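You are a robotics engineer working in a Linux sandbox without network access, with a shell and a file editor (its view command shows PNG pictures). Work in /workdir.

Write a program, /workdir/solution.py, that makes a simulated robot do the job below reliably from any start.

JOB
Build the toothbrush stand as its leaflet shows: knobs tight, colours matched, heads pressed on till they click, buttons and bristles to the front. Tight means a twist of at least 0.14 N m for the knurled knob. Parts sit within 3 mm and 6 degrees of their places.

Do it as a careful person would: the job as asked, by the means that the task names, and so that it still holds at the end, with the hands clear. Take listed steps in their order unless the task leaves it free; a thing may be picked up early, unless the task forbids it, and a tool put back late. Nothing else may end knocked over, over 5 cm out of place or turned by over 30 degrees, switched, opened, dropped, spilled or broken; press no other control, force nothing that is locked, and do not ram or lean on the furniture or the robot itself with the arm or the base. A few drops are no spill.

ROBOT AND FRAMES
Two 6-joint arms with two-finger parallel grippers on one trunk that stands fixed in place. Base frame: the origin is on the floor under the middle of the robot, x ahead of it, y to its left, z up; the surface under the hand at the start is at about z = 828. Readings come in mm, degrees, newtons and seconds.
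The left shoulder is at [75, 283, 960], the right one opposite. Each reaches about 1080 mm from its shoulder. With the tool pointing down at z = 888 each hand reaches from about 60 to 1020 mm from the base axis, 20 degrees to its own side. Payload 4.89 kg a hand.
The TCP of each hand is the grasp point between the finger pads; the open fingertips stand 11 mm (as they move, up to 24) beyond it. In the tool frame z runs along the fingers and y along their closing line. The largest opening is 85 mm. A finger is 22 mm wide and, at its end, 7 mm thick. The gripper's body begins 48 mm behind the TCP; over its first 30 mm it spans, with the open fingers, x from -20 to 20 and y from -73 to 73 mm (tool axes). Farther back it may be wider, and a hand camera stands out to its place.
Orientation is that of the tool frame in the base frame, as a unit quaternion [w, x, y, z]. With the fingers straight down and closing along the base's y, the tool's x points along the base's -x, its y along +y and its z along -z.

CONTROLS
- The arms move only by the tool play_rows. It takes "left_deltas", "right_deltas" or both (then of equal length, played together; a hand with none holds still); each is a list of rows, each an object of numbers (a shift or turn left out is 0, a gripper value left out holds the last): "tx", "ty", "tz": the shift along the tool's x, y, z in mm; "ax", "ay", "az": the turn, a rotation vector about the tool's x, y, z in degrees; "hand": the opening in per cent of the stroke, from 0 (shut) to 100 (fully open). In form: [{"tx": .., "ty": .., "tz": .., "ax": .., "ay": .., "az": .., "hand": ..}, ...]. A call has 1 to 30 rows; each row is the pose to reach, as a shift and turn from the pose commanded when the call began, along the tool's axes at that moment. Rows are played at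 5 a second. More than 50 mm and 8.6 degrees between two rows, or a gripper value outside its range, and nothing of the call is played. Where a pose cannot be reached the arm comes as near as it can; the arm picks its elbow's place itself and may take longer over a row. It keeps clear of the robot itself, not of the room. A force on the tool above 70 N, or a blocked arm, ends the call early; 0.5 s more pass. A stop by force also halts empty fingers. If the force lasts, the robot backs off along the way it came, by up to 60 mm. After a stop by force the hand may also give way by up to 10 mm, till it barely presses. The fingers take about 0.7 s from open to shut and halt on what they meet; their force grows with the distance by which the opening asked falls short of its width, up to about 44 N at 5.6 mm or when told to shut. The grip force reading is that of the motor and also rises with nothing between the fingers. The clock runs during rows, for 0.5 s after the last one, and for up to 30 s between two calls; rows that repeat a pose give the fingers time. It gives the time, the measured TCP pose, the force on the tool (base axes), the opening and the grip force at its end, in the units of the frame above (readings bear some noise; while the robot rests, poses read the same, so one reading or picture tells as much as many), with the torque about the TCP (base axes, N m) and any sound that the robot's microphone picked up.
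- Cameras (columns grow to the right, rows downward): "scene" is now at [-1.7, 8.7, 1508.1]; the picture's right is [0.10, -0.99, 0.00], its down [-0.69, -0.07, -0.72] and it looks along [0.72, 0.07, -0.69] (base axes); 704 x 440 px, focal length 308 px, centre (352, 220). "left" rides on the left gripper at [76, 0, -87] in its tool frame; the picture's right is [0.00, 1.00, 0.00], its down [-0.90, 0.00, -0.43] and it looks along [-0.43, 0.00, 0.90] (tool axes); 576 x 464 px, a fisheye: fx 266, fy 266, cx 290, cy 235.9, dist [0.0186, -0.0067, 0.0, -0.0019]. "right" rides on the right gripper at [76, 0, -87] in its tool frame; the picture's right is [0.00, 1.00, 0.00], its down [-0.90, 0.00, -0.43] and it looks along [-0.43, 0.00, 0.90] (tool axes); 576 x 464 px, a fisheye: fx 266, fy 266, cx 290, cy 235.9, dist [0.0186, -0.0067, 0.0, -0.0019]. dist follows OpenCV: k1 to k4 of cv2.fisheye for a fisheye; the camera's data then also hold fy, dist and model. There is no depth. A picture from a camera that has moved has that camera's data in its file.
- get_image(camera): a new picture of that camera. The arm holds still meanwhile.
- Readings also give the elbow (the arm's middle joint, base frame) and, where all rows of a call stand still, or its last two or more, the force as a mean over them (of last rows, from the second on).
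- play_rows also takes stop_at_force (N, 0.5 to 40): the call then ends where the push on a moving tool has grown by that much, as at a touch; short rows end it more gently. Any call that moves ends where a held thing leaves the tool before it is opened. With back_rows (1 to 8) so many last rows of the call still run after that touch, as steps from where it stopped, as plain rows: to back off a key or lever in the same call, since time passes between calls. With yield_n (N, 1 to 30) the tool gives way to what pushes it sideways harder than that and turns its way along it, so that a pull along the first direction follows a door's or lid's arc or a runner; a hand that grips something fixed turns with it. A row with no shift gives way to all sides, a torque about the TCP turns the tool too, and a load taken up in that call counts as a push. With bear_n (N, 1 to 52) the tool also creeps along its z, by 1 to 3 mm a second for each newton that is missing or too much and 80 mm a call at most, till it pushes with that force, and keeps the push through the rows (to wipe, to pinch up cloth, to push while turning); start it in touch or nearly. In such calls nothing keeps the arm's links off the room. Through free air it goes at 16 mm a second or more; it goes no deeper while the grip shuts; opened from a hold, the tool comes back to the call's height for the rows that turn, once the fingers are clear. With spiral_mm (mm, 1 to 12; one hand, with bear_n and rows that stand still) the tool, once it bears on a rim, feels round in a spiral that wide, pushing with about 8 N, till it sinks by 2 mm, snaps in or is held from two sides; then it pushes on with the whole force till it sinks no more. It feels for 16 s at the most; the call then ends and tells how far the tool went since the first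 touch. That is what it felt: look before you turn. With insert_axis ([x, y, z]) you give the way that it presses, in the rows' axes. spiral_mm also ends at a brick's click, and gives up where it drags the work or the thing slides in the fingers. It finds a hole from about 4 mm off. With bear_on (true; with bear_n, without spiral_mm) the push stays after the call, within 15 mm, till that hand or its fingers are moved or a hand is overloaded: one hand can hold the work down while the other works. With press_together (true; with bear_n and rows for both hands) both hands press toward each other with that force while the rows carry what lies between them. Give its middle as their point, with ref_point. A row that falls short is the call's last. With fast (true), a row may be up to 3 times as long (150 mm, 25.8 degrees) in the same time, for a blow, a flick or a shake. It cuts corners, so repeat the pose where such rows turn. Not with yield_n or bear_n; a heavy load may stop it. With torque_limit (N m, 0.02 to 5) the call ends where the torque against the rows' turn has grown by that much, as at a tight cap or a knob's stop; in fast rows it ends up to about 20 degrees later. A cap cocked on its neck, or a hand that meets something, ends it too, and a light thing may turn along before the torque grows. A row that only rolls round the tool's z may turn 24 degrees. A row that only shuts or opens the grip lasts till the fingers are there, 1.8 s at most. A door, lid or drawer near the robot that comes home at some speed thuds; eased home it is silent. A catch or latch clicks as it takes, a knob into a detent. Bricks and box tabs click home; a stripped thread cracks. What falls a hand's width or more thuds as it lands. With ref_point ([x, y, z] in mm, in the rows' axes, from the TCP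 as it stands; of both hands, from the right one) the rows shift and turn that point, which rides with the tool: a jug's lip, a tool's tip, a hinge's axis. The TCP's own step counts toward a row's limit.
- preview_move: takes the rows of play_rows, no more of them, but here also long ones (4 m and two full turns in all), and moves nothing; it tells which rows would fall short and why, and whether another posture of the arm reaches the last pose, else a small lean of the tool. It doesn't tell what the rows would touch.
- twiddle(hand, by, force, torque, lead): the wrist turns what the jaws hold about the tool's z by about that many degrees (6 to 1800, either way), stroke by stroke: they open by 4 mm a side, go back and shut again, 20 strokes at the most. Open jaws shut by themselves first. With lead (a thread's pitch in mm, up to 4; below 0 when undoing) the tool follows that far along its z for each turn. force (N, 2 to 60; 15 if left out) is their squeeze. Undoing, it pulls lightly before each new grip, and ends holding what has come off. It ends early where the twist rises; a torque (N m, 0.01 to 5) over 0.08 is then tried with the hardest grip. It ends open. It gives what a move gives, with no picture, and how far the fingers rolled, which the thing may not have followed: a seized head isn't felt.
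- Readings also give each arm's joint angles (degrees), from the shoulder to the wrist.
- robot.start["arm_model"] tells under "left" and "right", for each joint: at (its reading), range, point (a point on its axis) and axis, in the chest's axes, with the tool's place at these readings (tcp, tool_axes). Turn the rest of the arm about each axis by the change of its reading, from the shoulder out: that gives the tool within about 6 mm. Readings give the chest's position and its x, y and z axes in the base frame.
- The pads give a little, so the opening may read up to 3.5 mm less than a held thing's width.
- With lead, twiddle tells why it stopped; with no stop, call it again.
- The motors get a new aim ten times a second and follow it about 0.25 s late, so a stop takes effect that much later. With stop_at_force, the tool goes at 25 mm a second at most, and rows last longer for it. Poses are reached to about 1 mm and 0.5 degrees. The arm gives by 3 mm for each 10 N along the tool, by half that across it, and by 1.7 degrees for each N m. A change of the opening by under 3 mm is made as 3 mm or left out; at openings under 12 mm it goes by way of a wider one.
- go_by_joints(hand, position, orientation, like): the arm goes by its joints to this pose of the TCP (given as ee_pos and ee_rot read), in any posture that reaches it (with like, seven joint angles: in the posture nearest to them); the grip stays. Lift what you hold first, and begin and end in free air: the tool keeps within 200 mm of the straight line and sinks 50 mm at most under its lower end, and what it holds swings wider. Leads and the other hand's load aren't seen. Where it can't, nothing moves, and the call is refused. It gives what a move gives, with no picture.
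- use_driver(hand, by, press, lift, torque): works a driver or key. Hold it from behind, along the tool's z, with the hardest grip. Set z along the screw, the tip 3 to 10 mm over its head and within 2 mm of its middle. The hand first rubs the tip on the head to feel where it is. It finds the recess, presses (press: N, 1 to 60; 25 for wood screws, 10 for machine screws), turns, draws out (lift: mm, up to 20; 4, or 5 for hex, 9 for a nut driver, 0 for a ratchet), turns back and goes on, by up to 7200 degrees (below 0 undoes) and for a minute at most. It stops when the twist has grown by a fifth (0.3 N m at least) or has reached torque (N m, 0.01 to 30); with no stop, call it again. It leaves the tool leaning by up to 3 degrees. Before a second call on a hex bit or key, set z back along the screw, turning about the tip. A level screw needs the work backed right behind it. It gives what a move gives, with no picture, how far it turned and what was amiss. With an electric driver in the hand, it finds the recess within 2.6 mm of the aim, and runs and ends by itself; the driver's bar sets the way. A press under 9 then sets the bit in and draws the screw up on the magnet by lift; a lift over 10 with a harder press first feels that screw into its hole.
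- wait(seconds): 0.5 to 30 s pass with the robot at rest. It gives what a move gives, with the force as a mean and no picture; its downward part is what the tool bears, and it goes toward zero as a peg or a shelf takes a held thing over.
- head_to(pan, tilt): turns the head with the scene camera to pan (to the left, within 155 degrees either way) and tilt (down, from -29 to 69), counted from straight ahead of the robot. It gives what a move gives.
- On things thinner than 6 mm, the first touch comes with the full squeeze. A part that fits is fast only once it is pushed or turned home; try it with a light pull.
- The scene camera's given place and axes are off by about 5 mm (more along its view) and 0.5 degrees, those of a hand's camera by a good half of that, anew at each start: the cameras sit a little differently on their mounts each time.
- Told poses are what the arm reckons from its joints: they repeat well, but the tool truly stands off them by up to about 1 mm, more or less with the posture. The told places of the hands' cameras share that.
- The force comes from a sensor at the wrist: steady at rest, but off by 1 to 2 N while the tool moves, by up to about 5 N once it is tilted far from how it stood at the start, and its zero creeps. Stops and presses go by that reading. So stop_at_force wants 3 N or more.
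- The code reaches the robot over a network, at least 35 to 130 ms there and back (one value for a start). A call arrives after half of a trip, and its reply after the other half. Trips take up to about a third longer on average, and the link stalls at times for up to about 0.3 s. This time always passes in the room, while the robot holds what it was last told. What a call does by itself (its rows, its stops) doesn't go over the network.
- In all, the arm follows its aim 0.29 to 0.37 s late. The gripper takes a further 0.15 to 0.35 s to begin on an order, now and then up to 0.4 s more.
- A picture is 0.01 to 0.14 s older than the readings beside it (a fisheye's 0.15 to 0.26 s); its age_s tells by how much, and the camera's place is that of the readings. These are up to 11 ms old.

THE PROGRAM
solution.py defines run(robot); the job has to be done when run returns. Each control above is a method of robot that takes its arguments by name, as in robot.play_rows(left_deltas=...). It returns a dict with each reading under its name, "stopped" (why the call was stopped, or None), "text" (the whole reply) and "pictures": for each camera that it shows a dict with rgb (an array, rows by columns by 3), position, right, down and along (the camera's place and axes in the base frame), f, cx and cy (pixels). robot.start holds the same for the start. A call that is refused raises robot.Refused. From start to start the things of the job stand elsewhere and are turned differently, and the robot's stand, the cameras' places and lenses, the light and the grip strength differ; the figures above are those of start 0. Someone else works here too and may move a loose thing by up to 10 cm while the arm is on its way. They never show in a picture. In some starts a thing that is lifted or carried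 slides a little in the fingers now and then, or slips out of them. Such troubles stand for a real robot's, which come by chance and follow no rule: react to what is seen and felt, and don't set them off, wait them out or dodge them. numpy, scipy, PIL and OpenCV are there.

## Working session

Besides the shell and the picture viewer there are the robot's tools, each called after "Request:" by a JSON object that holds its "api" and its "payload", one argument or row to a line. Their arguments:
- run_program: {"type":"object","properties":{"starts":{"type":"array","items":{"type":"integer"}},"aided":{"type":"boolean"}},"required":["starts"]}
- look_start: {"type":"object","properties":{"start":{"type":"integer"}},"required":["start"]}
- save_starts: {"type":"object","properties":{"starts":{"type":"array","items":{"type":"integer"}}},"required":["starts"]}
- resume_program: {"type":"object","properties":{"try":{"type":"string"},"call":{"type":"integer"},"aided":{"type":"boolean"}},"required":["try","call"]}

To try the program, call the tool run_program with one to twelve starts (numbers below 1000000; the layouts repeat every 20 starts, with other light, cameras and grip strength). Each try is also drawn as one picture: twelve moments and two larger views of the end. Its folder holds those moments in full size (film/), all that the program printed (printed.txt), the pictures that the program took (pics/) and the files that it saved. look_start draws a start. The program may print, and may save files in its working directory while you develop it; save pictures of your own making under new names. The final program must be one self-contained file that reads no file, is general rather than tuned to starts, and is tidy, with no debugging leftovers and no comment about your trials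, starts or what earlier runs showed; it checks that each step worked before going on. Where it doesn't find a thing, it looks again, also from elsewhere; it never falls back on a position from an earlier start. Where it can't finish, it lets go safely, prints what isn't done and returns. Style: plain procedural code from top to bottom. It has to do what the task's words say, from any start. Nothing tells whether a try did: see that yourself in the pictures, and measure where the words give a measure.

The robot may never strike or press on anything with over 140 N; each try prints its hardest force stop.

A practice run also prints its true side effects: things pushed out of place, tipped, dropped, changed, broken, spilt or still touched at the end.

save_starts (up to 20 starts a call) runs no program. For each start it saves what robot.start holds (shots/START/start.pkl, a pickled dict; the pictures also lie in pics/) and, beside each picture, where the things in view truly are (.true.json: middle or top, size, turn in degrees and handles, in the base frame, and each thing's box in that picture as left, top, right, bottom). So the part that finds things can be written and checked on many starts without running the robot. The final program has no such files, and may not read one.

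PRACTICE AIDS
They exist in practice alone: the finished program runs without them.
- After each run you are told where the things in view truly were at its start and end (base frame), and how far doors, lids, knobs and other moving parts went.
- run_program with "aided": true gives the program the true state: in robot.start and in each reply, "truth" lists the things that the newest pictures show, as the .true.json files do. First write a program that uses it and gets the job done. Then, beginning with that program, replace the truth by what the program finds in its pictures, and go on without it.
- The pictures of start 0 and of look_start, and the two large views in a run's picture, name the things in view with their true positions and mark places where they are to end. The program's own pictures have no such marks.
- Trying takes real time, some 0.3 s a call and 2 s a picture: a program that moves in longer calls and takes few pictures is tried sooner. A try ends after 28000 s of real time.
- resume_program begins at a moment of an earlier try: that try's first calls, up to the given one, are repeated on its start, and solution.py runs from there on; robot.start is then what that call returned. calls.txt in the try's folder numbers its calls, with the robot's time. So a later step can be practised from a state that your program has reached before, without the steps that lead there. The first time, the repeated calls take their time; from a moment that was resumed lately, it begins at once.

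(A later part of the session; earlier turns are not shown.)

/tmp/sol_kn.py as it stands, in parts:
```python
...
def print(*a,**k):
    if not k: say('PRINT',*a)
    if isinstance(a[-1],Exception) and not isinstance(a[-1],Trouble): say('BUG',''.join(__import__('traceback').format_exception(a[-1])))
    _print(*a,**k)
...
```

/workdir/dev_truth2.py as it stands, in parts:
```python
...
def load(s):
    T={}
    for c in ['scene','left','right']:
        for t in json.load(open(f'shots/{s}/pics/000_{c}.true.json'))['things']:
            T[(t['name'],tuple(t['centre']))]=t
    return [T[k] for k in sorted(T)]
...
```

View /workdir/runs/053_start406/film.png

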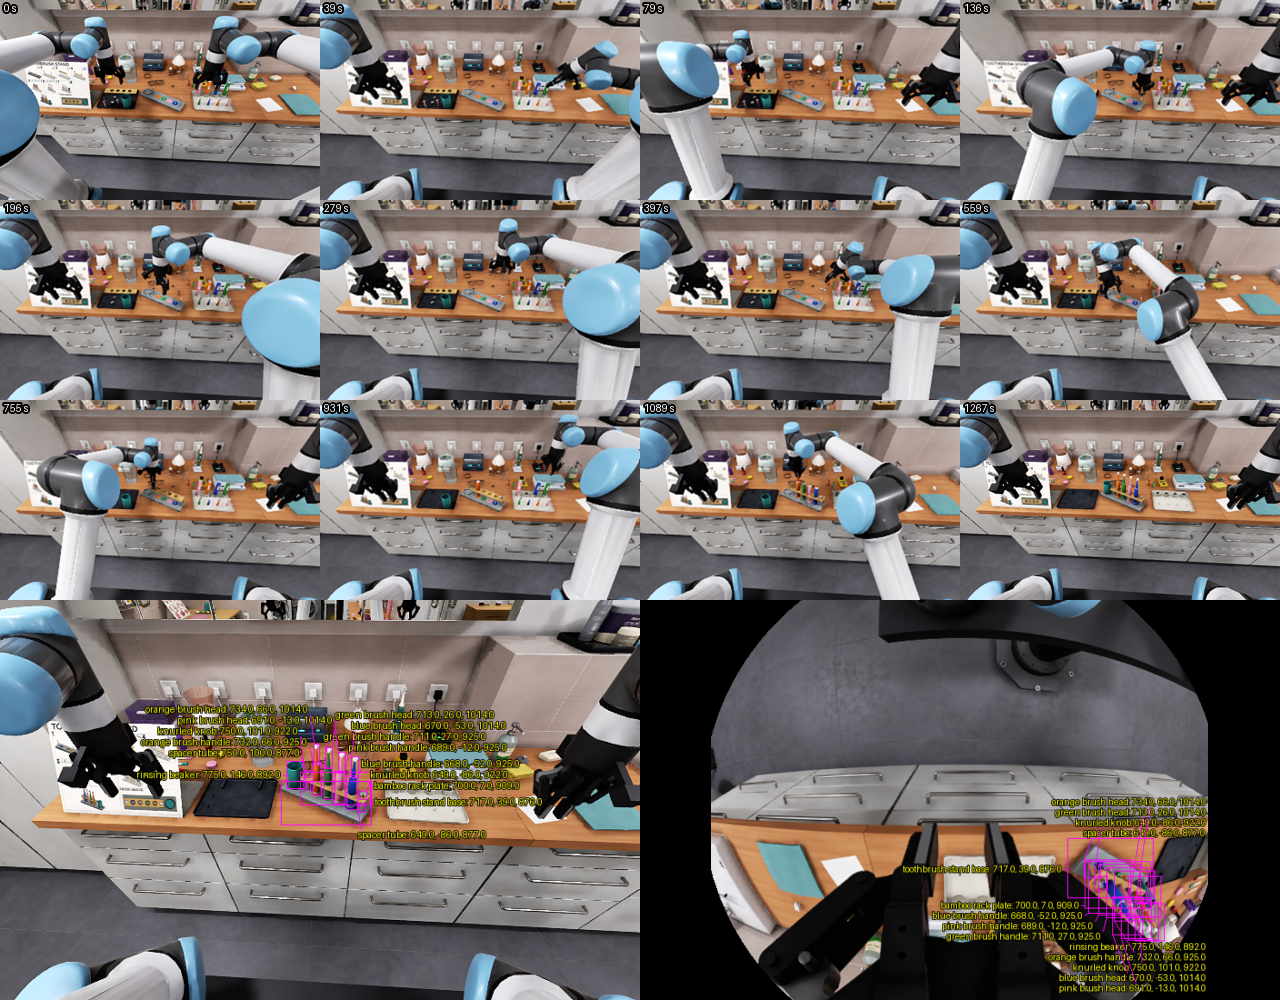

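```bash
cd /workdir && cat > t_final.py <<'E'
import numpy as np
# start: base(x,y,yaw), spacers, plate(x,y,yaw), beaker, handles b,p,g,o (x,y,yaw), knobs, heads b,p,g,o
D={
400:((659,79,-86),[(649,220),(663,8)],(656,114,-86),(667,-44),[(652,181,-86),(655,138,-87),(657,92,-86),(661,47,-87)],[(663,9),(649,220)],[(650,181,-87),(653,138,-86),(655,92,-86),(659,47,-86)]),
401:((699,23,-98),[(689,-46),(719,164)],(705,58,-98),(682,-98),[(714,125,-98),(708,80,-98),(701,36,-96),(695,-8,-98)],[(689,-46),(719,164)],[(713,125,-98),(706,81,-98),(699,36,-98),(693,-8,-98)]),
402:((777,24,-88),[(773,167),(779,-46)],(776,61,-88),(781,-97),[(774,128,-88),(775,83,-88),(776,38,-88),(778,-7,-88)],[(779,-46),(773,166)],[(772,128,-88),(773,83,-88),(774,38,-88),(777,-7,-88)]),
403:((663,84,-100),[(687,225),(652,15)],(670,119,-100),(643,-38),[(681,185,-100),(673,141,-100),(666,97,-100),(658,52,-100)],[(652,15),(687,224)],[(679,186,-100),(671,141,-100),(665,97,-99),(657,53,-100)]),
404:((840,-65,-97),[(831,-135),(857,75)],(844,-29,-97),(825,-187),[(852,37,-97),(847,-7,-97),(841,-52,-97),(837,-97,-97)],[(831,-135),(857,76)],[(850,37,-97),(845,-7,-97),(839,-51,-97),(835,-97,-97)]),
405:((764,82,81),[(741,-58),(774,151)],(758,46,-99),(783,203),[(747,-21,81),(754,24,80),(762,68,81),(768,113,82)],[(741,-58),(775,151)],[(749,-21,81),(756,24,81),(764,68,81),(770,112,81)]),
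406:((717,39,62),[(750,100),(649,-86)],(700,7,-118),(775,146),[(668,-52,62),(689,-12,62),(711,27,62),(732,66,62)],[(649,-86),(750,101)],[(670,-53,62),(691,-13,63),(713,26,62),(734,66,61)]),
407:((656,28,-94),[(666,169),(651,-42)],(659,63,-94),(646,-95),[(663,131,-95),(661,86,-95),(658,41,-94),(654,-4,-94)],[(651,-42),(666,169)],[(661,131,-94),(659,86,-94),(656,41,-94),(653,-4,-94)]),
408:((658,-12,-87),[(651,129),(661,-82)],(656,24,-88),(663,-135),[(653,92,-87),(655,46,-87),(657,1,-87),(659,-44,-87)],[(661,-82),(651,130)],[(651,92,-88),(653,46,-88),(655,1,-87),(658,-44,-88)]),
409:((677,32,-91),[(679,174),(676,-38)],(677,67,-91),(675,-91),[(679,134,-92),(678,90,-92),(678,45,-91),(676,-1,-92)],[(676,-38),(679,174)],[(677,135,-91),(676,90,-91),(676,45,-91),(674,0,-91)]),
410:((696,90,-91),[(697,232),(695,19)],(696,127,-91),(695,-33),[(697,193,-90),(696,148,-91),(696,103,-91),(695,59,-90)],[(695,20),(697,232)],[(695,193,-90),(694,148,-91),(694,103,-90),(693,59,-91)]),
411:((776,-31,-91),[(773,-100),(780,111)],(777,6,-91),(773,-153),[(779,72,-91),(778,28,-91),(777,-17,-91),(775,-61,-91)],[(774,-100),(779,111)],[(777,72,-91),(776,28,-91),(775,-17,-89),(774,-61,-91)]),
}
w=lambda a:(a+180)%360-180
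for s,(b,sp,pl,bk,ha,kn,he) in D.items():
    k=np.array(kn,float); mid=k.mean(0); a=np.radians(b[2]); u=np.array([np.cos(a),np.sin(a)])
    d=k[0]-k[1]; d/=np.linalg.norm(d); u=d*np.sign(d@u); v=np.array([-u[1],u[0]])   # row direction from the two rods
    e=lambda p,al,ac=0:np.linalg.norm(np.array(p[:2])-mid-al*u-ac*v)
    disc=(-67.5,-22.5,22.5,67.5)
    print(s,'spacer %.1f'%max(min(e(p,106),e(p,-106)) for p in sp),'plate %.1f'%e(pl,0),'beaker %.1f'%e(bk,159),
      'handle %.1f'%max(e(p,x) for p,x in zip(ha,disc)),'head %.1f'%max(e(p,x,-1.8) for p,x in zip(he,disc)),
      'yaw %d'%max(abs(w(p[2]-b[2])) for p in ha+he))
E
python3 t_final.py; grep -n "^def tighten" -A62 solution.py; grep -n "click" solution.py
```

```text
400 spacer 0.7 plate 0.5 beaker 0.5 handle 1.2 head 1.2 yaw 1
401 spacer 0.1 plate 1.4 beaker 0.6 handle 1.5 head 1.6 yaw 2
402 spacer 1.0 plate 1.0 beaker 2.0 handle 0.8 head 1.0 yaw 0
403 spacer 1.0 plate 0.7 beaker 0.7 handle 1.1 head 1.2 yaw 1
404 spacer 0.7 plate 0.5 beaker 0.5 handle 1.4 head 1.3 yaw 0
405 spacer 1.0 plate 0.5 beaker 0.7 handle 0.9 head 1.0 yaw 1
406 spacer 0.8 plate 0.7 beaker 1.4 handle 1.0 head 1.3 yaw 1
407 spacer 0.2 plate 0.7 beaker 1.2 handle 1.1 head 1.1 yaw 1
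408 spacer 0.9 plate 0.0 beaker 0.5 handle 0.6 head 0.8 yaw 1
409 spacer 0.0 plate 1.1 beaker 0.3 handle 1.6 head 0.9 yaw 1
410 spacer 1.0 plate 1.0 beaker 0.5 handle 0.6 head 0.7 yaw 1
411 spacer 1.1 plate 0.7 beaker 0.5 handle 1.3 head 1.3 yaw 2
2018:def tighten(knob):
2019-    """Spins the knob down its rod with long, light strokes, then twists it tight."""
2020-    hand, middle, sweep = room_to_turn(knob)
2021-    if knob.get("held") == hand and abs(pose_of(hand)[4]) < 3 and abs(knob["grip"][0][0]) < 3:
2022-        knob["held"] = False
2023-        set_opening(hand, 32)
2024-    else:
2025-        if knob.get("held"):
2026-            let_go(knob)
2027-        use(hand)
2028-        yaw = np.clip(0, middle - sweep / 2, middle + sweep / 2)
2029-        travel(hand, within_reach(hand, make_pose(on_base(knob["along"], SEAT["knob"][0] + 63), yaw), 0), 32)
2030-        follow_stand([look(hand)])
2031-        pose = make_pose(on_base(knob["along"], SEAT["knob"][0] + 28), yaw)
2032-        glide(hand, [raised(pose, 22), pose], step=12, stop_at_force=10)
2033-    point, turned, stopped = on_base(knob["along"], SEAT["knob"][0] + 28), 0.0, None
2034-    while turned + sweep < 5.3 * 360 and not stopped:
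2035-        roll(hand, pose_of(hand)[3] - middle - sweep / 2)
2036-        glide(hand, [make_pose(point - UP * turned / 360, middle + sweep / 2)])
2037-        if set_opening(hand, 20) < 20.4:
2038-            knob["placed"] = False
2039-            raise Trouble("the knob is not on its rod")
2040-        stopped = roll(hand, sweep, torque_limit=0.1)["stopped"]
2041-        turned += middle + sweep / 2 - pose_of(hand)[3]
2042-        set_opening(hand, 32)
2043-    roll(hand, pose_of(hand)[3] - middle)
2044-    glide(hand, [make_pose(point - UP * turned / 360, middle)])
2045-    for _ in range(3):
2046-        knob["done"] = "torque asked" in call("twiddle", hand=hand, by=900, lead=1.0, torque=0.2)["text"]
2047-        if knob["done"]:
2048-            break
2049-    knob["at"] = on_base(knob["along"], SEAT["knob"][0] - TRAVEL["knob"])
2050-    lift(hand, 45)
2051-    if not knob["done"]:
2052-        raise Trouble("the knob does not get tight")
2053-
2054-
2055-def move_clear(part):
2056-    """Brings a fallen part that can't be gripped properly where it is out into the open."""
2057-    low = part["kind"] == "knob" or (part["kind"] != "plate" and not upright(part))
2058-    pinch = choose_pinch(part) if low else None
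2059-    part.setdefault("missed", []).append(middle_of(part))
2060-    if pinch is None:
2061-        raise Trouble("there is no way to take the %s" % name_of(part))
2062-    hand, pose, opening, goal = pinch
2063-    use(hand)
2064-    part.setdefault("tried", []).append(pose)
2065-    travel(hand, raised(pose, clear_height(part, pose)), opening)
2066-    glide(hand, [raised(pose, 30), pose], step=14, stop_at_force=10)
2067-    if not (2.5 if part["kind"] in HOLDERS else 12) < set_opening(hand, 0) < opening - 2:
2068-        raise Trouble("the fingers missed the %s" % name_of(part))
2069-    part.update(held=hand, grip=grip_at(part, *measured(hand)), fallen=True)
2070-    lift(hand, 35)
2071-    travel(hand, raised(goal, 22))
2072-    shift(hand, -24 * UP, stop_at_force=4)
2073-    in_hand(part)
2074-    part.update(held=False, lost=True)
2075-    set_opening(hand, opening)
2076-    lift(hand, 60)
2077-
2078-
2079-def plan_for(part, seat):
2080-    """How to take the part: straight to its seat if possible, else to a place from where that will be; or None."""
246:    if re.search("heard:.*(snap|click)", state["reply"]["text"]):
247:        state["clicked"] = True
1927:    """Presses the head, which rests on its shaft, down till it clicks."""
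1933:    hand, state["clicked"] = part["held"], False
1936:        if state["clicked"] or force_on(hand)[2] > 50:
1939:    part["fast"] = state["clicked"]
```

View /workdir/runs/053_start411/film.png

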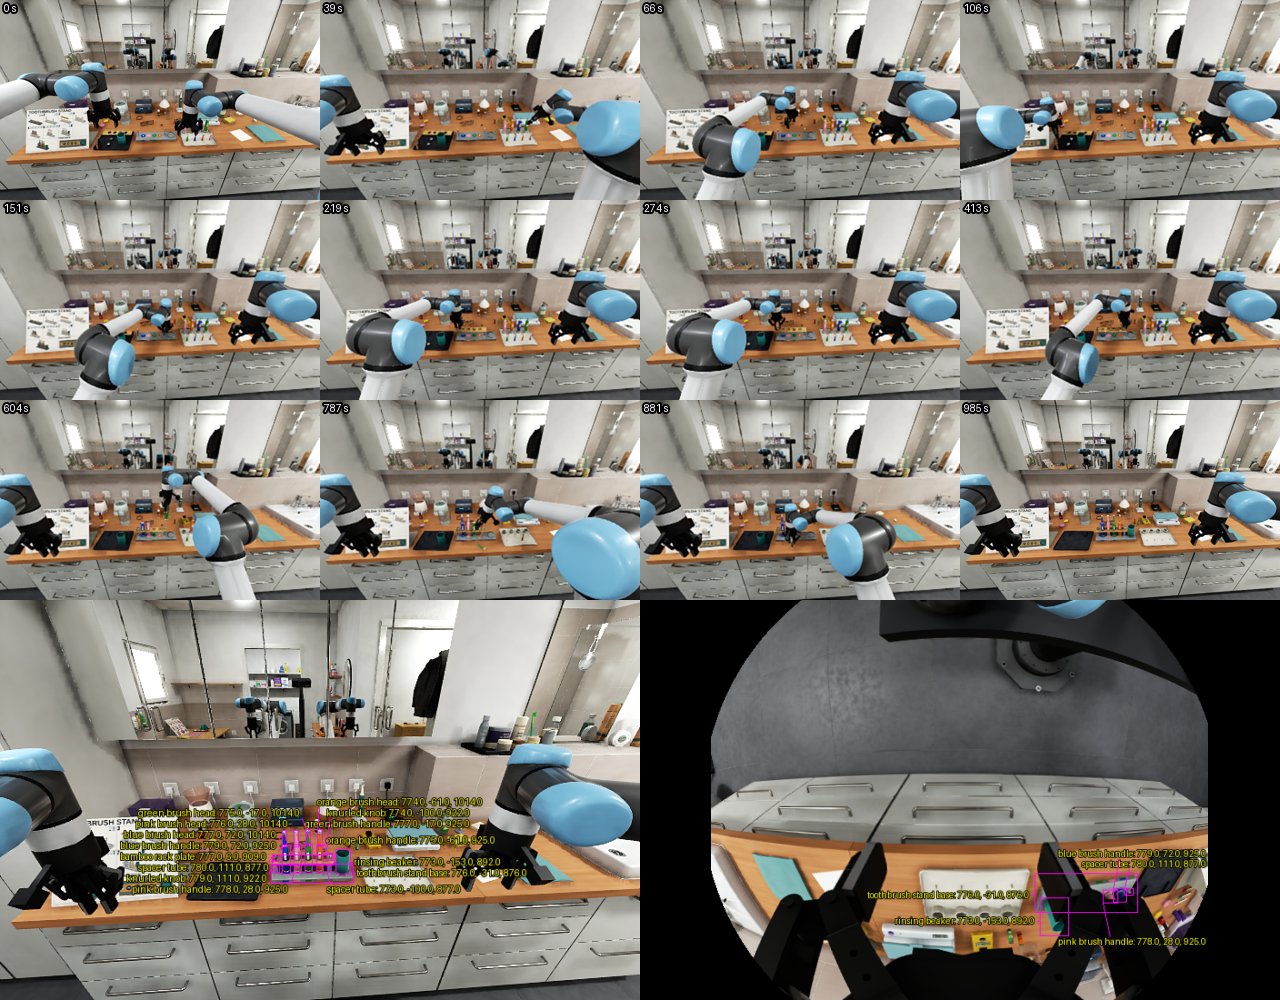

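```bash
cd /workdir && ls runs/053_start411/film runs/053_start406/film; ls runs/053_start406/pics | wc -l; sed -n 1924,1946p solution.py; grep -n "^def install" -A75 solution.py; python3 - <<'E'
from PIL import Image
import glob
def crop(f,box):
    im=Image.open(f).convert('RGB'); W,H=im.size
    return im.crop([int(box[0]*W),int(box[1]*H),int(box[2]*W),int(box[3]*H)]).resize((640,400),Image.LANCZOS)
a=sorted(glob.glob('runs/053_start411/film/*'));b=sorted(glob.glob('runs/053_start406/film/*'))
T=[crop(a[9],(.3,.5,.7,.9)),crop(a[11],(.3,.5,.7,.9)),crop(b[5],(.3,.25,.75,.7)),crop(b[6],(.3,.25,.75,.7)),crop(b[7],(.3,.25,.75,.7)),crop(b[11],(.3,.25,.75,.7))]
o=Image.new('RGB',(1280,1200))
for i,t in enumerate(T): o.paste(t,(i%2*640,i//2*400))
o.save('v/final_drops.png')
E
```

```text
runs/053_start406/film:
00_0s.png
01_39s.png
02_79s.png
03_136s.png
04_196s.png
05_279s.png
06_397s.png
07_559s.png
08_755s.png
09_931s.png
10_1089s.png
11_1267s.png

runs/053_start411/film:
00_0s.png
01_39s.png
02_66s.png
03_106s.png
04_151s.png
05_219s.png
06_274s.png
07_413s.png
08_604s.png
09_787s.png
10_881s.png
11_985s.png
308


def press_head(part):
    """Presses the head, which rests on its shaft, down till it clicks."""
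    if not part.get("held"):
        plan = plan_for(part, seat_target(part))
        if plan is None:
            raise Trouble("there is no way to take the %s" % name_of(part))
        take(plan[0], part, plan[1], True)
    hand, state["clicked"] = part["held"], False
    for push in (TRAVEL["head"] + 8, 7, 6, 5, 5, 4, 4):
        shift(hand, -UP * push, step=6)
        if state["clicked"] or force_on(hand)[2] > 50:
            break
    shift(hand, UP * 0.5 * max(force_on(hand)[2], 0), step=8)
    part["fast"] = state["clicked"]


def side_view(along, turn):
    """A view of the handles there, from as near as a hand can get to the side that lies so far round from the front."""
    point, way = on_base(along, 85), state["base"]["yaw"] - 90 + turn
    blocks, balls = obstacles(), gripper_shape(STROKE)
    sides = sorted(itertools.product(range(-60, 61, 15), SIDE),
2164:def install(part, along):
2165-    """Brings a part to its place on the stand and makes it fast; tries again after a mishap."""
2166-    part["along"], mishap, deadline = along, False, state["reply"]["time"] + 700
2167-    for _ in range(12):
2168-        if state["reply"]["time"] > deadline:
2169-            break
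2170-        try:
2171-            if mishap:
2172-                recover(part)
2173-            mishap, fresh = False, part["lost"]
2174-            if part.get("done") or (part["lost"] and not search(part)):
2175-                return
2176-            advance(part, fresh)
2177-        except Exception as trouble:
2178-            print("Mishap:", trouble)
2179-            mishap = True
2180-    if mishap:
2181-        recover(part)
2182-
2183-
2184-# ---------------------------------------------------------------- the job
2185-
2186-def begin(robot):
2187-    state.clear()
2188-    start, hands = robot.start, ("left", "right")
2189-    parts = [{"kind": kind} for kind in ("spacer", "spacer", "plate", "knob", "knob")]
2190-    parts += [{"kind": kind, "colour": colour} for kind in ("handle", "head") for colour in COLOURS]
2191-    state.update(robot=robot, reply=start, parts=parts + [{"kind": "beaker"}], shapes={}, trays={}, holders=[], busy=[],
2192-                 table=828.0, working=None, mount={hand: np.zeros(6) for hand in hands},
2193-                 shoulder={hand: np.add(start["chest position"], start["arm_model"][hand]["point"][0]) for hand in hands})
2194-
2195-
2196-def awkwardness(part):
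2197-    """Orders like parts: the one that is easier to get at is taken first."""
2198-    if part["lost"]:
2199-        return np.inf
2200-    blocks, balls = obstacles([part]), gripper_shape(wide(part))
2201-    room = max((clearance("left", pose, balls, blocks)[1] for pose, _ in grasps(part) if abs(pose[4]) < 5), default=0)
2202-    return 100 * (rim_through(part) is not None) - min(room, 8) - 0.001 * part["at"][0]
2203-
2204-
2205-def check_handles():
2206-    """Looks at the handles from the front, and sees to any that the work since has turned."""
2207-    try:
2208-        views = [side_view(0.0, 0)]
2209-    except Trouble:  # then each is looked at by itself
2210-        views = []
2211-    for handle in parts_of("handle", done=True):
2212-        yaw = label_yaw(views, handle)
2213-        if yaw is None or abs(wrap(yaw - state["base"]["yaw"])) > 4.2:
2214-            handle.update(done=False, fast=False)
2215-            install(handle, handle["along"])
2216-
2217-
2218-def build():
2219-    """The leaflet's steps. What rests on a part that is missing is left out."""
2220-    survey()
2221-    rods = sorted(RODS, key=lambda along: -on_base(along)[1])
2222-    for kind, places in (("spacer", rods), ("plate", [0.0]), ("knob", rods)):
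2223-        for along, part in zip(places, sorted(parts_of(kind), key=awkwardness)):
2224-            install(part, along)
2225-            if not part.get("placed"):
2226-                return
2227-    discs = sorted(zip(DISCS, state["base"]["colours"]), key=lambda disc: -on_base(disc[0])[1])
2228-    for along, colour in discs:
2229-        install(parts_of("handle", colour=colour)[0], along)
2230-    for along, colour in discs:
2231-        if parts_of("handle", colour=colour, placed=True):
2232-            check_handles()
2233-            install(parts_of("head", colour=colour)[0], along)
2234-    install(parts_of("beaker")[0], RING)
2235-    check_handles()
2236-
2237-
2238-def withdraw():
2239-    """Puts down what is still held and takes the hand out of the way."""
```

View /workdir/v/final_drops.png

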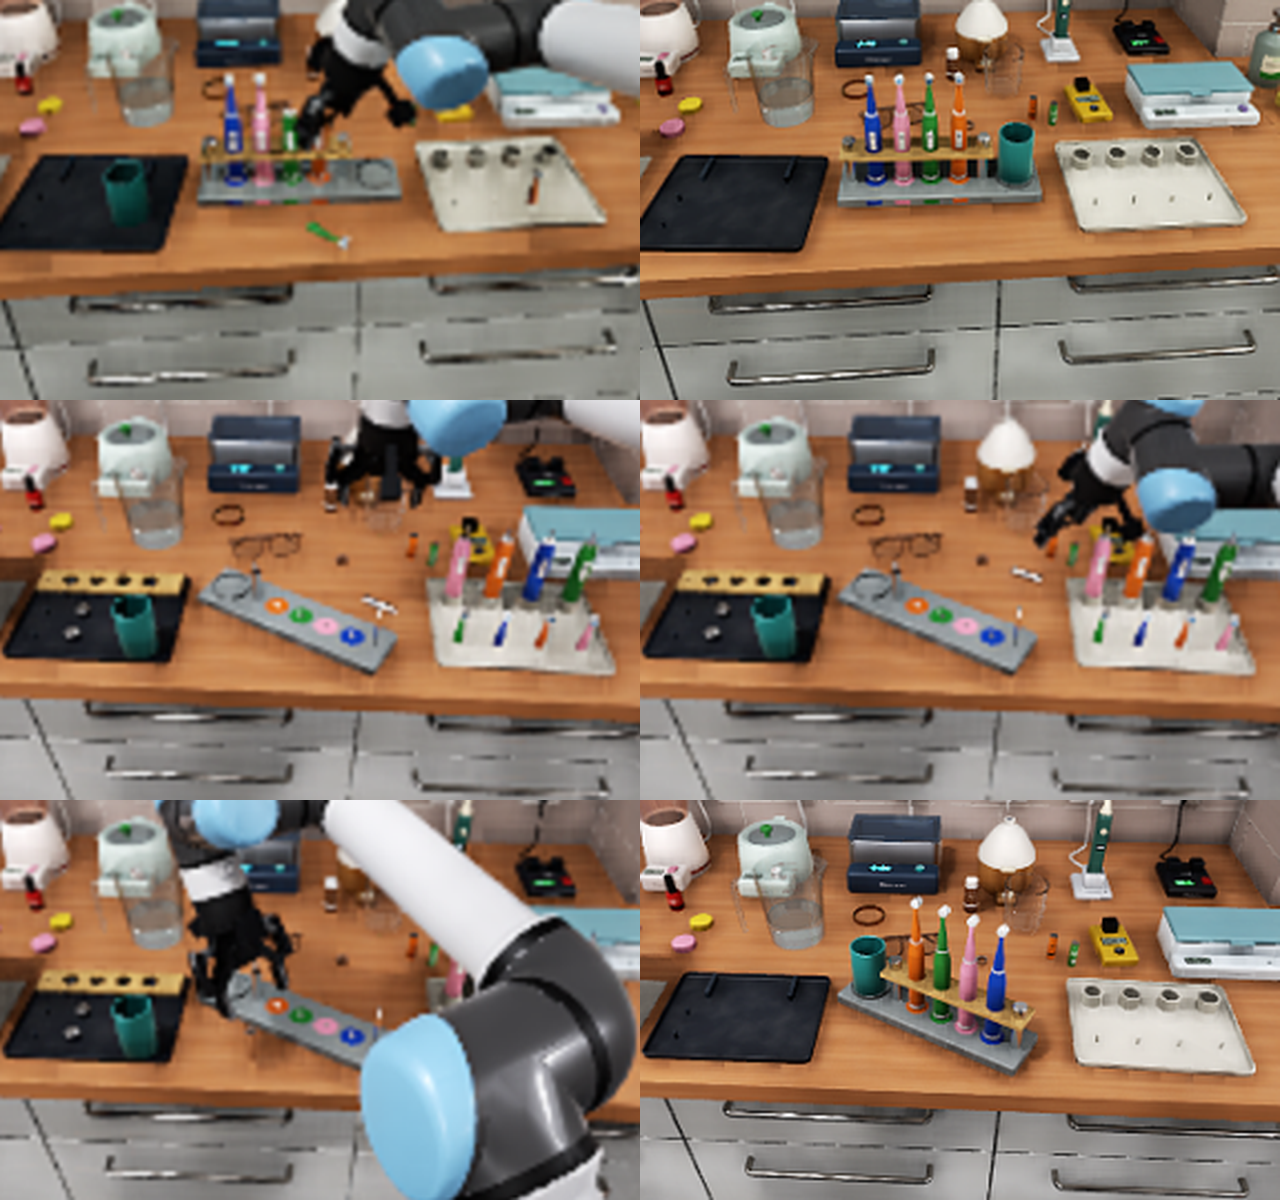

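```bash
cd /workdir && sed -n '60,135p' runs/053_start406/calls.txt | tr '\n' ';' ; echo; ls runs/053_start406/pics | grep png | sed -n '22,70p' | tr '\n' ' '; grep -n "not seen to be home" -B40 -A6 solution.py | sed -n 1,90p
```

```text
60 108.5 s play_rows;61 110.5 s play_rows;62 110.6 s get_image;63 114.2 s play_rows;64 114.3 s get_image;65 117.5 s play_rows;66 119.3 s play_rows;67 121.3 s play_rows;68 129.0 s play_rows;69 132.8 s play_rows;70 132.9 s get_image;71 134.3 s play_rows;72 135.9 s play_rows;73 137.0 s play_rows;74 137.2 s get_image;75 139.6 s play_rows;76 140.8 s play_rows;77 143.4 s play_rows;78 144.6 s play_rows;79 146.0 s play_rows;80 147.6 s play_rows;81 148.9 s play_rows;82 149.0 s get_image;83 150.7 s wait;84 151.8 s play_rows;85 153.8 s play_rows;86 155.8 s play_rows;87 155.9 s get_image;88 158.5 s play_rows;89 158.6 s get_image;90 162.0 s play_rows;91 162.1 s get_image;92 164.7 s play_rows;93 164.8 s get_image;94 168.1 s play_rows;95 168.2 s get_image;96 172.6 s play_rows;97 172.7 s get_image;98 178.0 s play_rows;99 180.5 s play_rows;100 180.7 s get_image;101 183.8 s play_rows;102 183.9 s get_image;103 188.4 s play_rows;104 188.5 s get_image;105 192.6 s play_rows;106 192.7 s get_image;107 195.9 s play_rows;108 196.0 s get_image;109 200.4 s play_rows;110 200.6 s get_image;111 204.7 s play_rows;112 204.8 s get_image;113 208.0 s play_rows;114 208.1 s get_image;115 212.5 s play_rows;116 212.6 s get_image;117 216.8 s play_rows;118 216.9 s get_image;119 220.3 s play_rows;120 220.4 s get_image;121 224.8 s play_rows;122 224.9 s get_image;123 232.6 s play_rows;124 232.7 s get_image;125 236.5 s play_rows;126 236.6 s get_image;127 239.6 s play_rows;128 239.7 s get_image;129 242.7 s play_rows;130 242.8 s get_image;131 246.8 s play_rows;132 246.9 s get_image;133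 257.4 s play_rows;134 259.7 s play_rows;135 261.5 s play_rows;
050_left.png 052_left.png 055_left.png 057_left.png 060_left.png 062_left.png 065_left.png 072_left.png 078_left.png 081_left.png 089_left.png 094_left.png 103_left.png 109_left.png 111_left.png 114_left.png 116_left.png 118_left.png 121_left.png 124_right.png 127_right.png 129_right.png 131_right.png 134_right.png 136_right.png 138_right.png 141_right.png 143_right.png 145_right.png 148_right.png 150_right.png 153_right.png 155_right.png 157_right.png 159_right.png 162_right.png 174_right.png 176_right.png 178_right.png 181_right.png 183_right.png 185_right.png 187_right.png 189_right.png 201_right.png 203_right.png 205_right.png 207_right.png 210_right.png 2089-        plan = choose_grip(part, targets)
2090-        if plan:
2091-            return plan
2092-    return None
2093-
2094-
2095-def advance(part, fresh):
2096-    """Takes the part a step on: to a better place for a new grip, or to its seat, where it is made fast."""
2097-    kind, seat = part["kind"], seat_target(part)
2098-    if not part.get("placed"):
2099-        plan = plan_for(part, seat)
2100-        if plan is None:
2101-            move_clear(part)
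2102-            return
2103-        hand, pose, target, yaw = plan
2104-        if not take(hand, part, pose, fresh):
2105-            return
2106-        if rim_through(part) is not None:
2107-            work_loose(part)
2108-        lift(hand, 35)
2109-        if target is not seat:
2110-            set_down(part, target, yaw)
2111-            return
2112-        insert(part, yaw)
2113-        in_hand(part)
2114-        part["placed"] = True
2115-    if kind == "knob":
2116-        tighten(part)
2117-        return
2118-    if kind == "head":
2119-        press_head(part)
2120-    if part.get("held"):
2121-        let_go(part)
2122-    if kind == "handle":
2123-        face_front(part)
2124-    elif kind == "beaker":
2125-        inspect([look(state["working"])] + locate_stand(state["working"]), part)
2126-    else:
2127-        inspect([look(state["working"])], part)
2128-    if not part["done"]:
2129:        raise Trouble("the %s is not seen to be home" % name_of(part))
2130-
2131-
2132-def recover(part):
2133-    """Frees the hand after a mishap, and finds out where the stand is and whether the part is on it."""
2134-    hand, kind = state["working"], part["kind"]
2135-    call("wait", seconds=1.0)
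```

```bash
cd /workdir && python3 - <<'E'
from PIL import Image, ImageDraw
import json
names=['081','089','094','103','109','111']
o=Image.new('RGB',(576*3,464*2))
for i,n in enumerate(names):
    im=Image.open(f'runs/053_start406/pics/{n}_left.png').convert('RGB')
    j=json.load(open(f'runs/053_start406/pics/{n}_left.json'))
    print(n,{k:v for k,v in j.items() if k in('position','along')})
    ImageDraw.Draw(im).text((5,5),n,fill='yellow')
    o.paste(im,(i%3*576,i//3*464))
o.save('v/f406.png')
E
grep -n "^def insert" -A95 solution.py
```

```text
081 {'position': [550.5, 416.3, 1016.4], 'along': [0.4281, 0.0009, -0.9037]}
089 {'position': [572.6, -84.7, 1070.7], 'along': [0.4403, 0.0003, -0.8978]}
094 {'position': [571.9, -85.6, 1062.2], 'along': [0.4295, 0.0052, -0.903]}
103 {'position': [573.8, -84.1, 1076.9], 'along': [0.4314, -0.008, -0.9021]}
109 {'position': [587.0, 39.8, 1120.7], 'along': [0.7117, 0.0057, -0.7025]}
111 {'position': [539.7, -176.5, 1047.0], 'along': [0.5456, 0.4571, -0.7023]}
1857:def insert(part, yaw):
1858-    """Carries the held part to the stand and lowers it into its place, feeling for the way in."""
1859-    hand, kind = part["held"], part["kind"]
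1860-    foot = aim(hover(part, yaw), part)
1861-    _, entry, yaws, _ = seat_target(part)
1862-    if kind == "plate":
1863-        glide(hand, [pose_for(part["grip"], foot + UP * (entry + 12), yaw)])
1864-    for attempt, nudge in enumerate(NUDGES):
1865-        if attempt == 1 and kind != "plate":
1866-            view = look(hand)
1867-            follow_stand([view])
1868-            foot = aim(view, part)
1869-        poise(part, foot + UP * (entry + 3) + yaw_axes(yaw) @ nudge, yaw, yaws)
1870-        if kind == "plate" and not plate_starts(part, foot[2] + entry):
1871-            short = entry
1872-        else:
1873-            short = feel_down(part, foot[2] - 3, 4) - 3
1874-        if 2 < short < entry - 10:  # well in, but rubbing: give way sideways and push harder
1875-            shift(hand, 0.3 * force_on(hand) * (1, 1, 0))
1876-            short = feel_down(part, foot[2] - 3, 9) - 3
1877-        if short < SEATED_WITHIN[kind]:
1878-            return
1879-        lift(hand, entry + 4 - short)
1880-    raise Trouble("the %s does not go into its place" % name_of(part))
1881-
1882-
1883-def plate_starts(part, level):
1884-    """Lowers the plate a little way onto the rods; returns whether both have entered."""
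1885-    hand, lean = part["held"], part["grip"][1][:, 2]
1886-    short = feel_down(part, level - 6, 3)
1887-    measure_grip(look(hand), part)
1888-    return short < 2.5 and np.degrees(np.linalg.norm(part["grip"][1][:, 2] - lean)) < 1.2
1889-
1890-
1891-def let_go(part):
1892-    """Opens the fingers and lifts them clear of the part."""
1893-    hand = part["held"]
1894-    in_hand(part)
1895-    part["held"] = False
1896-    set_opening(hand, wide(part))
1897-    lift(hand, clear_height(part, pose_of(hand)))
1898-
1899-
1900-def set_down(part, target, yaw):
1901-    """Stands or lays the held part on the counter."""
1902-    foot, _, _, lean = target
1903-    travel(part["held"], pose_for(part["grip"], foot + UP * 22, yaw, lean))
1904-    feel_down(part, foot[2] - 14, 4)
1905-    let_go(part)
1906-    part["at"][2] = foot[2]
1907-    part["lost"] = bool(part.get("fallen"))
1908-    if not lean:
1909-        part["axes"] = yaw_axes(yaw_of(part))
1910-
1911-
1912-def inspect(views, part):
1913-    """Notes whether the views show the part on its seat (placed); it is done if it is also fast there."""
1914-    kind = part["kind"]
1915-    seat, square = seat_target(part)[0] - UP * TRAVEL.get(kind, 0) * part.get("fast", 0), yaw_axes(state["base"]["yaw"])
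1916-    reaches = (12, 6, 3, 1.5) if kind == "beaker" else (6, 3, 1.5)
1917-    at, axes, share, _ = fit_outline(views, outline_of(dict(part, axes=square)), seat, square, SEAT_PLAY[kind], reaches)
1918-    there = np.linalg.norm((at - seat)[:2]) < 4 and abs(at[2] - seat[2]) < 5 + TRAVEL.get(kind, 0)
1919-    least = 0.47 if kind in ("spacer", "knob") and not part.get("placed") else 0.3  # a bare rod looks a little like them
1920-    part["placed"] = bool(share > least and there and axes[2, 2] > 0.998)
1921-    part["done"] = part["placed"] and part.get("fast", kind in ("spacer", "plate", "beaker"))
1922-    if part["placed"]:
1923-        part.update(at=np.r_[at[:2], seat[2]], axes=axes)
1924-
1925-
1926-def press_head(part):
1927-    """Presses the head, which rests on its shaft, down till it clicks."""
1928-    if not part.get("held"):
1929-        plan = plan_for(part, seat_target(part))
1930-        if plan is None:
1931-            raise Trouble("there is no way to take the %s" % name_of(part))
1932-        take(plan[0], part, plan[1], True)
1933-    hand, state["clicked"] = part["held"], False
1934-    for push in (TRAVEL["head"] + 8, 7, 6, 5, 5, 4, 4):
1935-        shift(hand, -UP * push, step=6)
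1936-        if state["clicked"] or force_on(hand)[2] > 50:
1937-            break
1938-    shift(hand, UP * 0.5 * max(force_on(hand)[2], 0), step=8)
1939-    part["fast"] = state["clicked"]
1940-
1941-
1942-def side_view(along, turn):
1943-    """A view of the handles there, from as near as a hand can get to the side that lies so far round from the front."""
1944-    point, way = on_base(along, 85), state["base"]["yaw"] - 90 + turn
1945-    blocks, balls = obstacles(), gripper_shape(STROKE)
1946-    sides = sorted(itertools.product(range(-60, 61, 15), SIDE),
1947-                   key=lambda side: abs(side[0]) + 35 * (side[1] != state["working"]))
1948-    for (aside, hand), (rise, tilt) in itertools.product(sides, ((45, -25), (58, -15), (45, 0), (60, 15))):
1949-        ahead = arm_azimuth(hand, point)
1950-        camera = point + 200 * (np.cos(np.radians(rise)) * heading(way + aside) + np.sin(np.radians(rise)) * UP)
1951-        pose = make_pose(camera, ahead + wrap(way + aside + 180 - ahead), tilt)
1952-        pose[:3] -= tool_axes(pose) @ CAMERA
```

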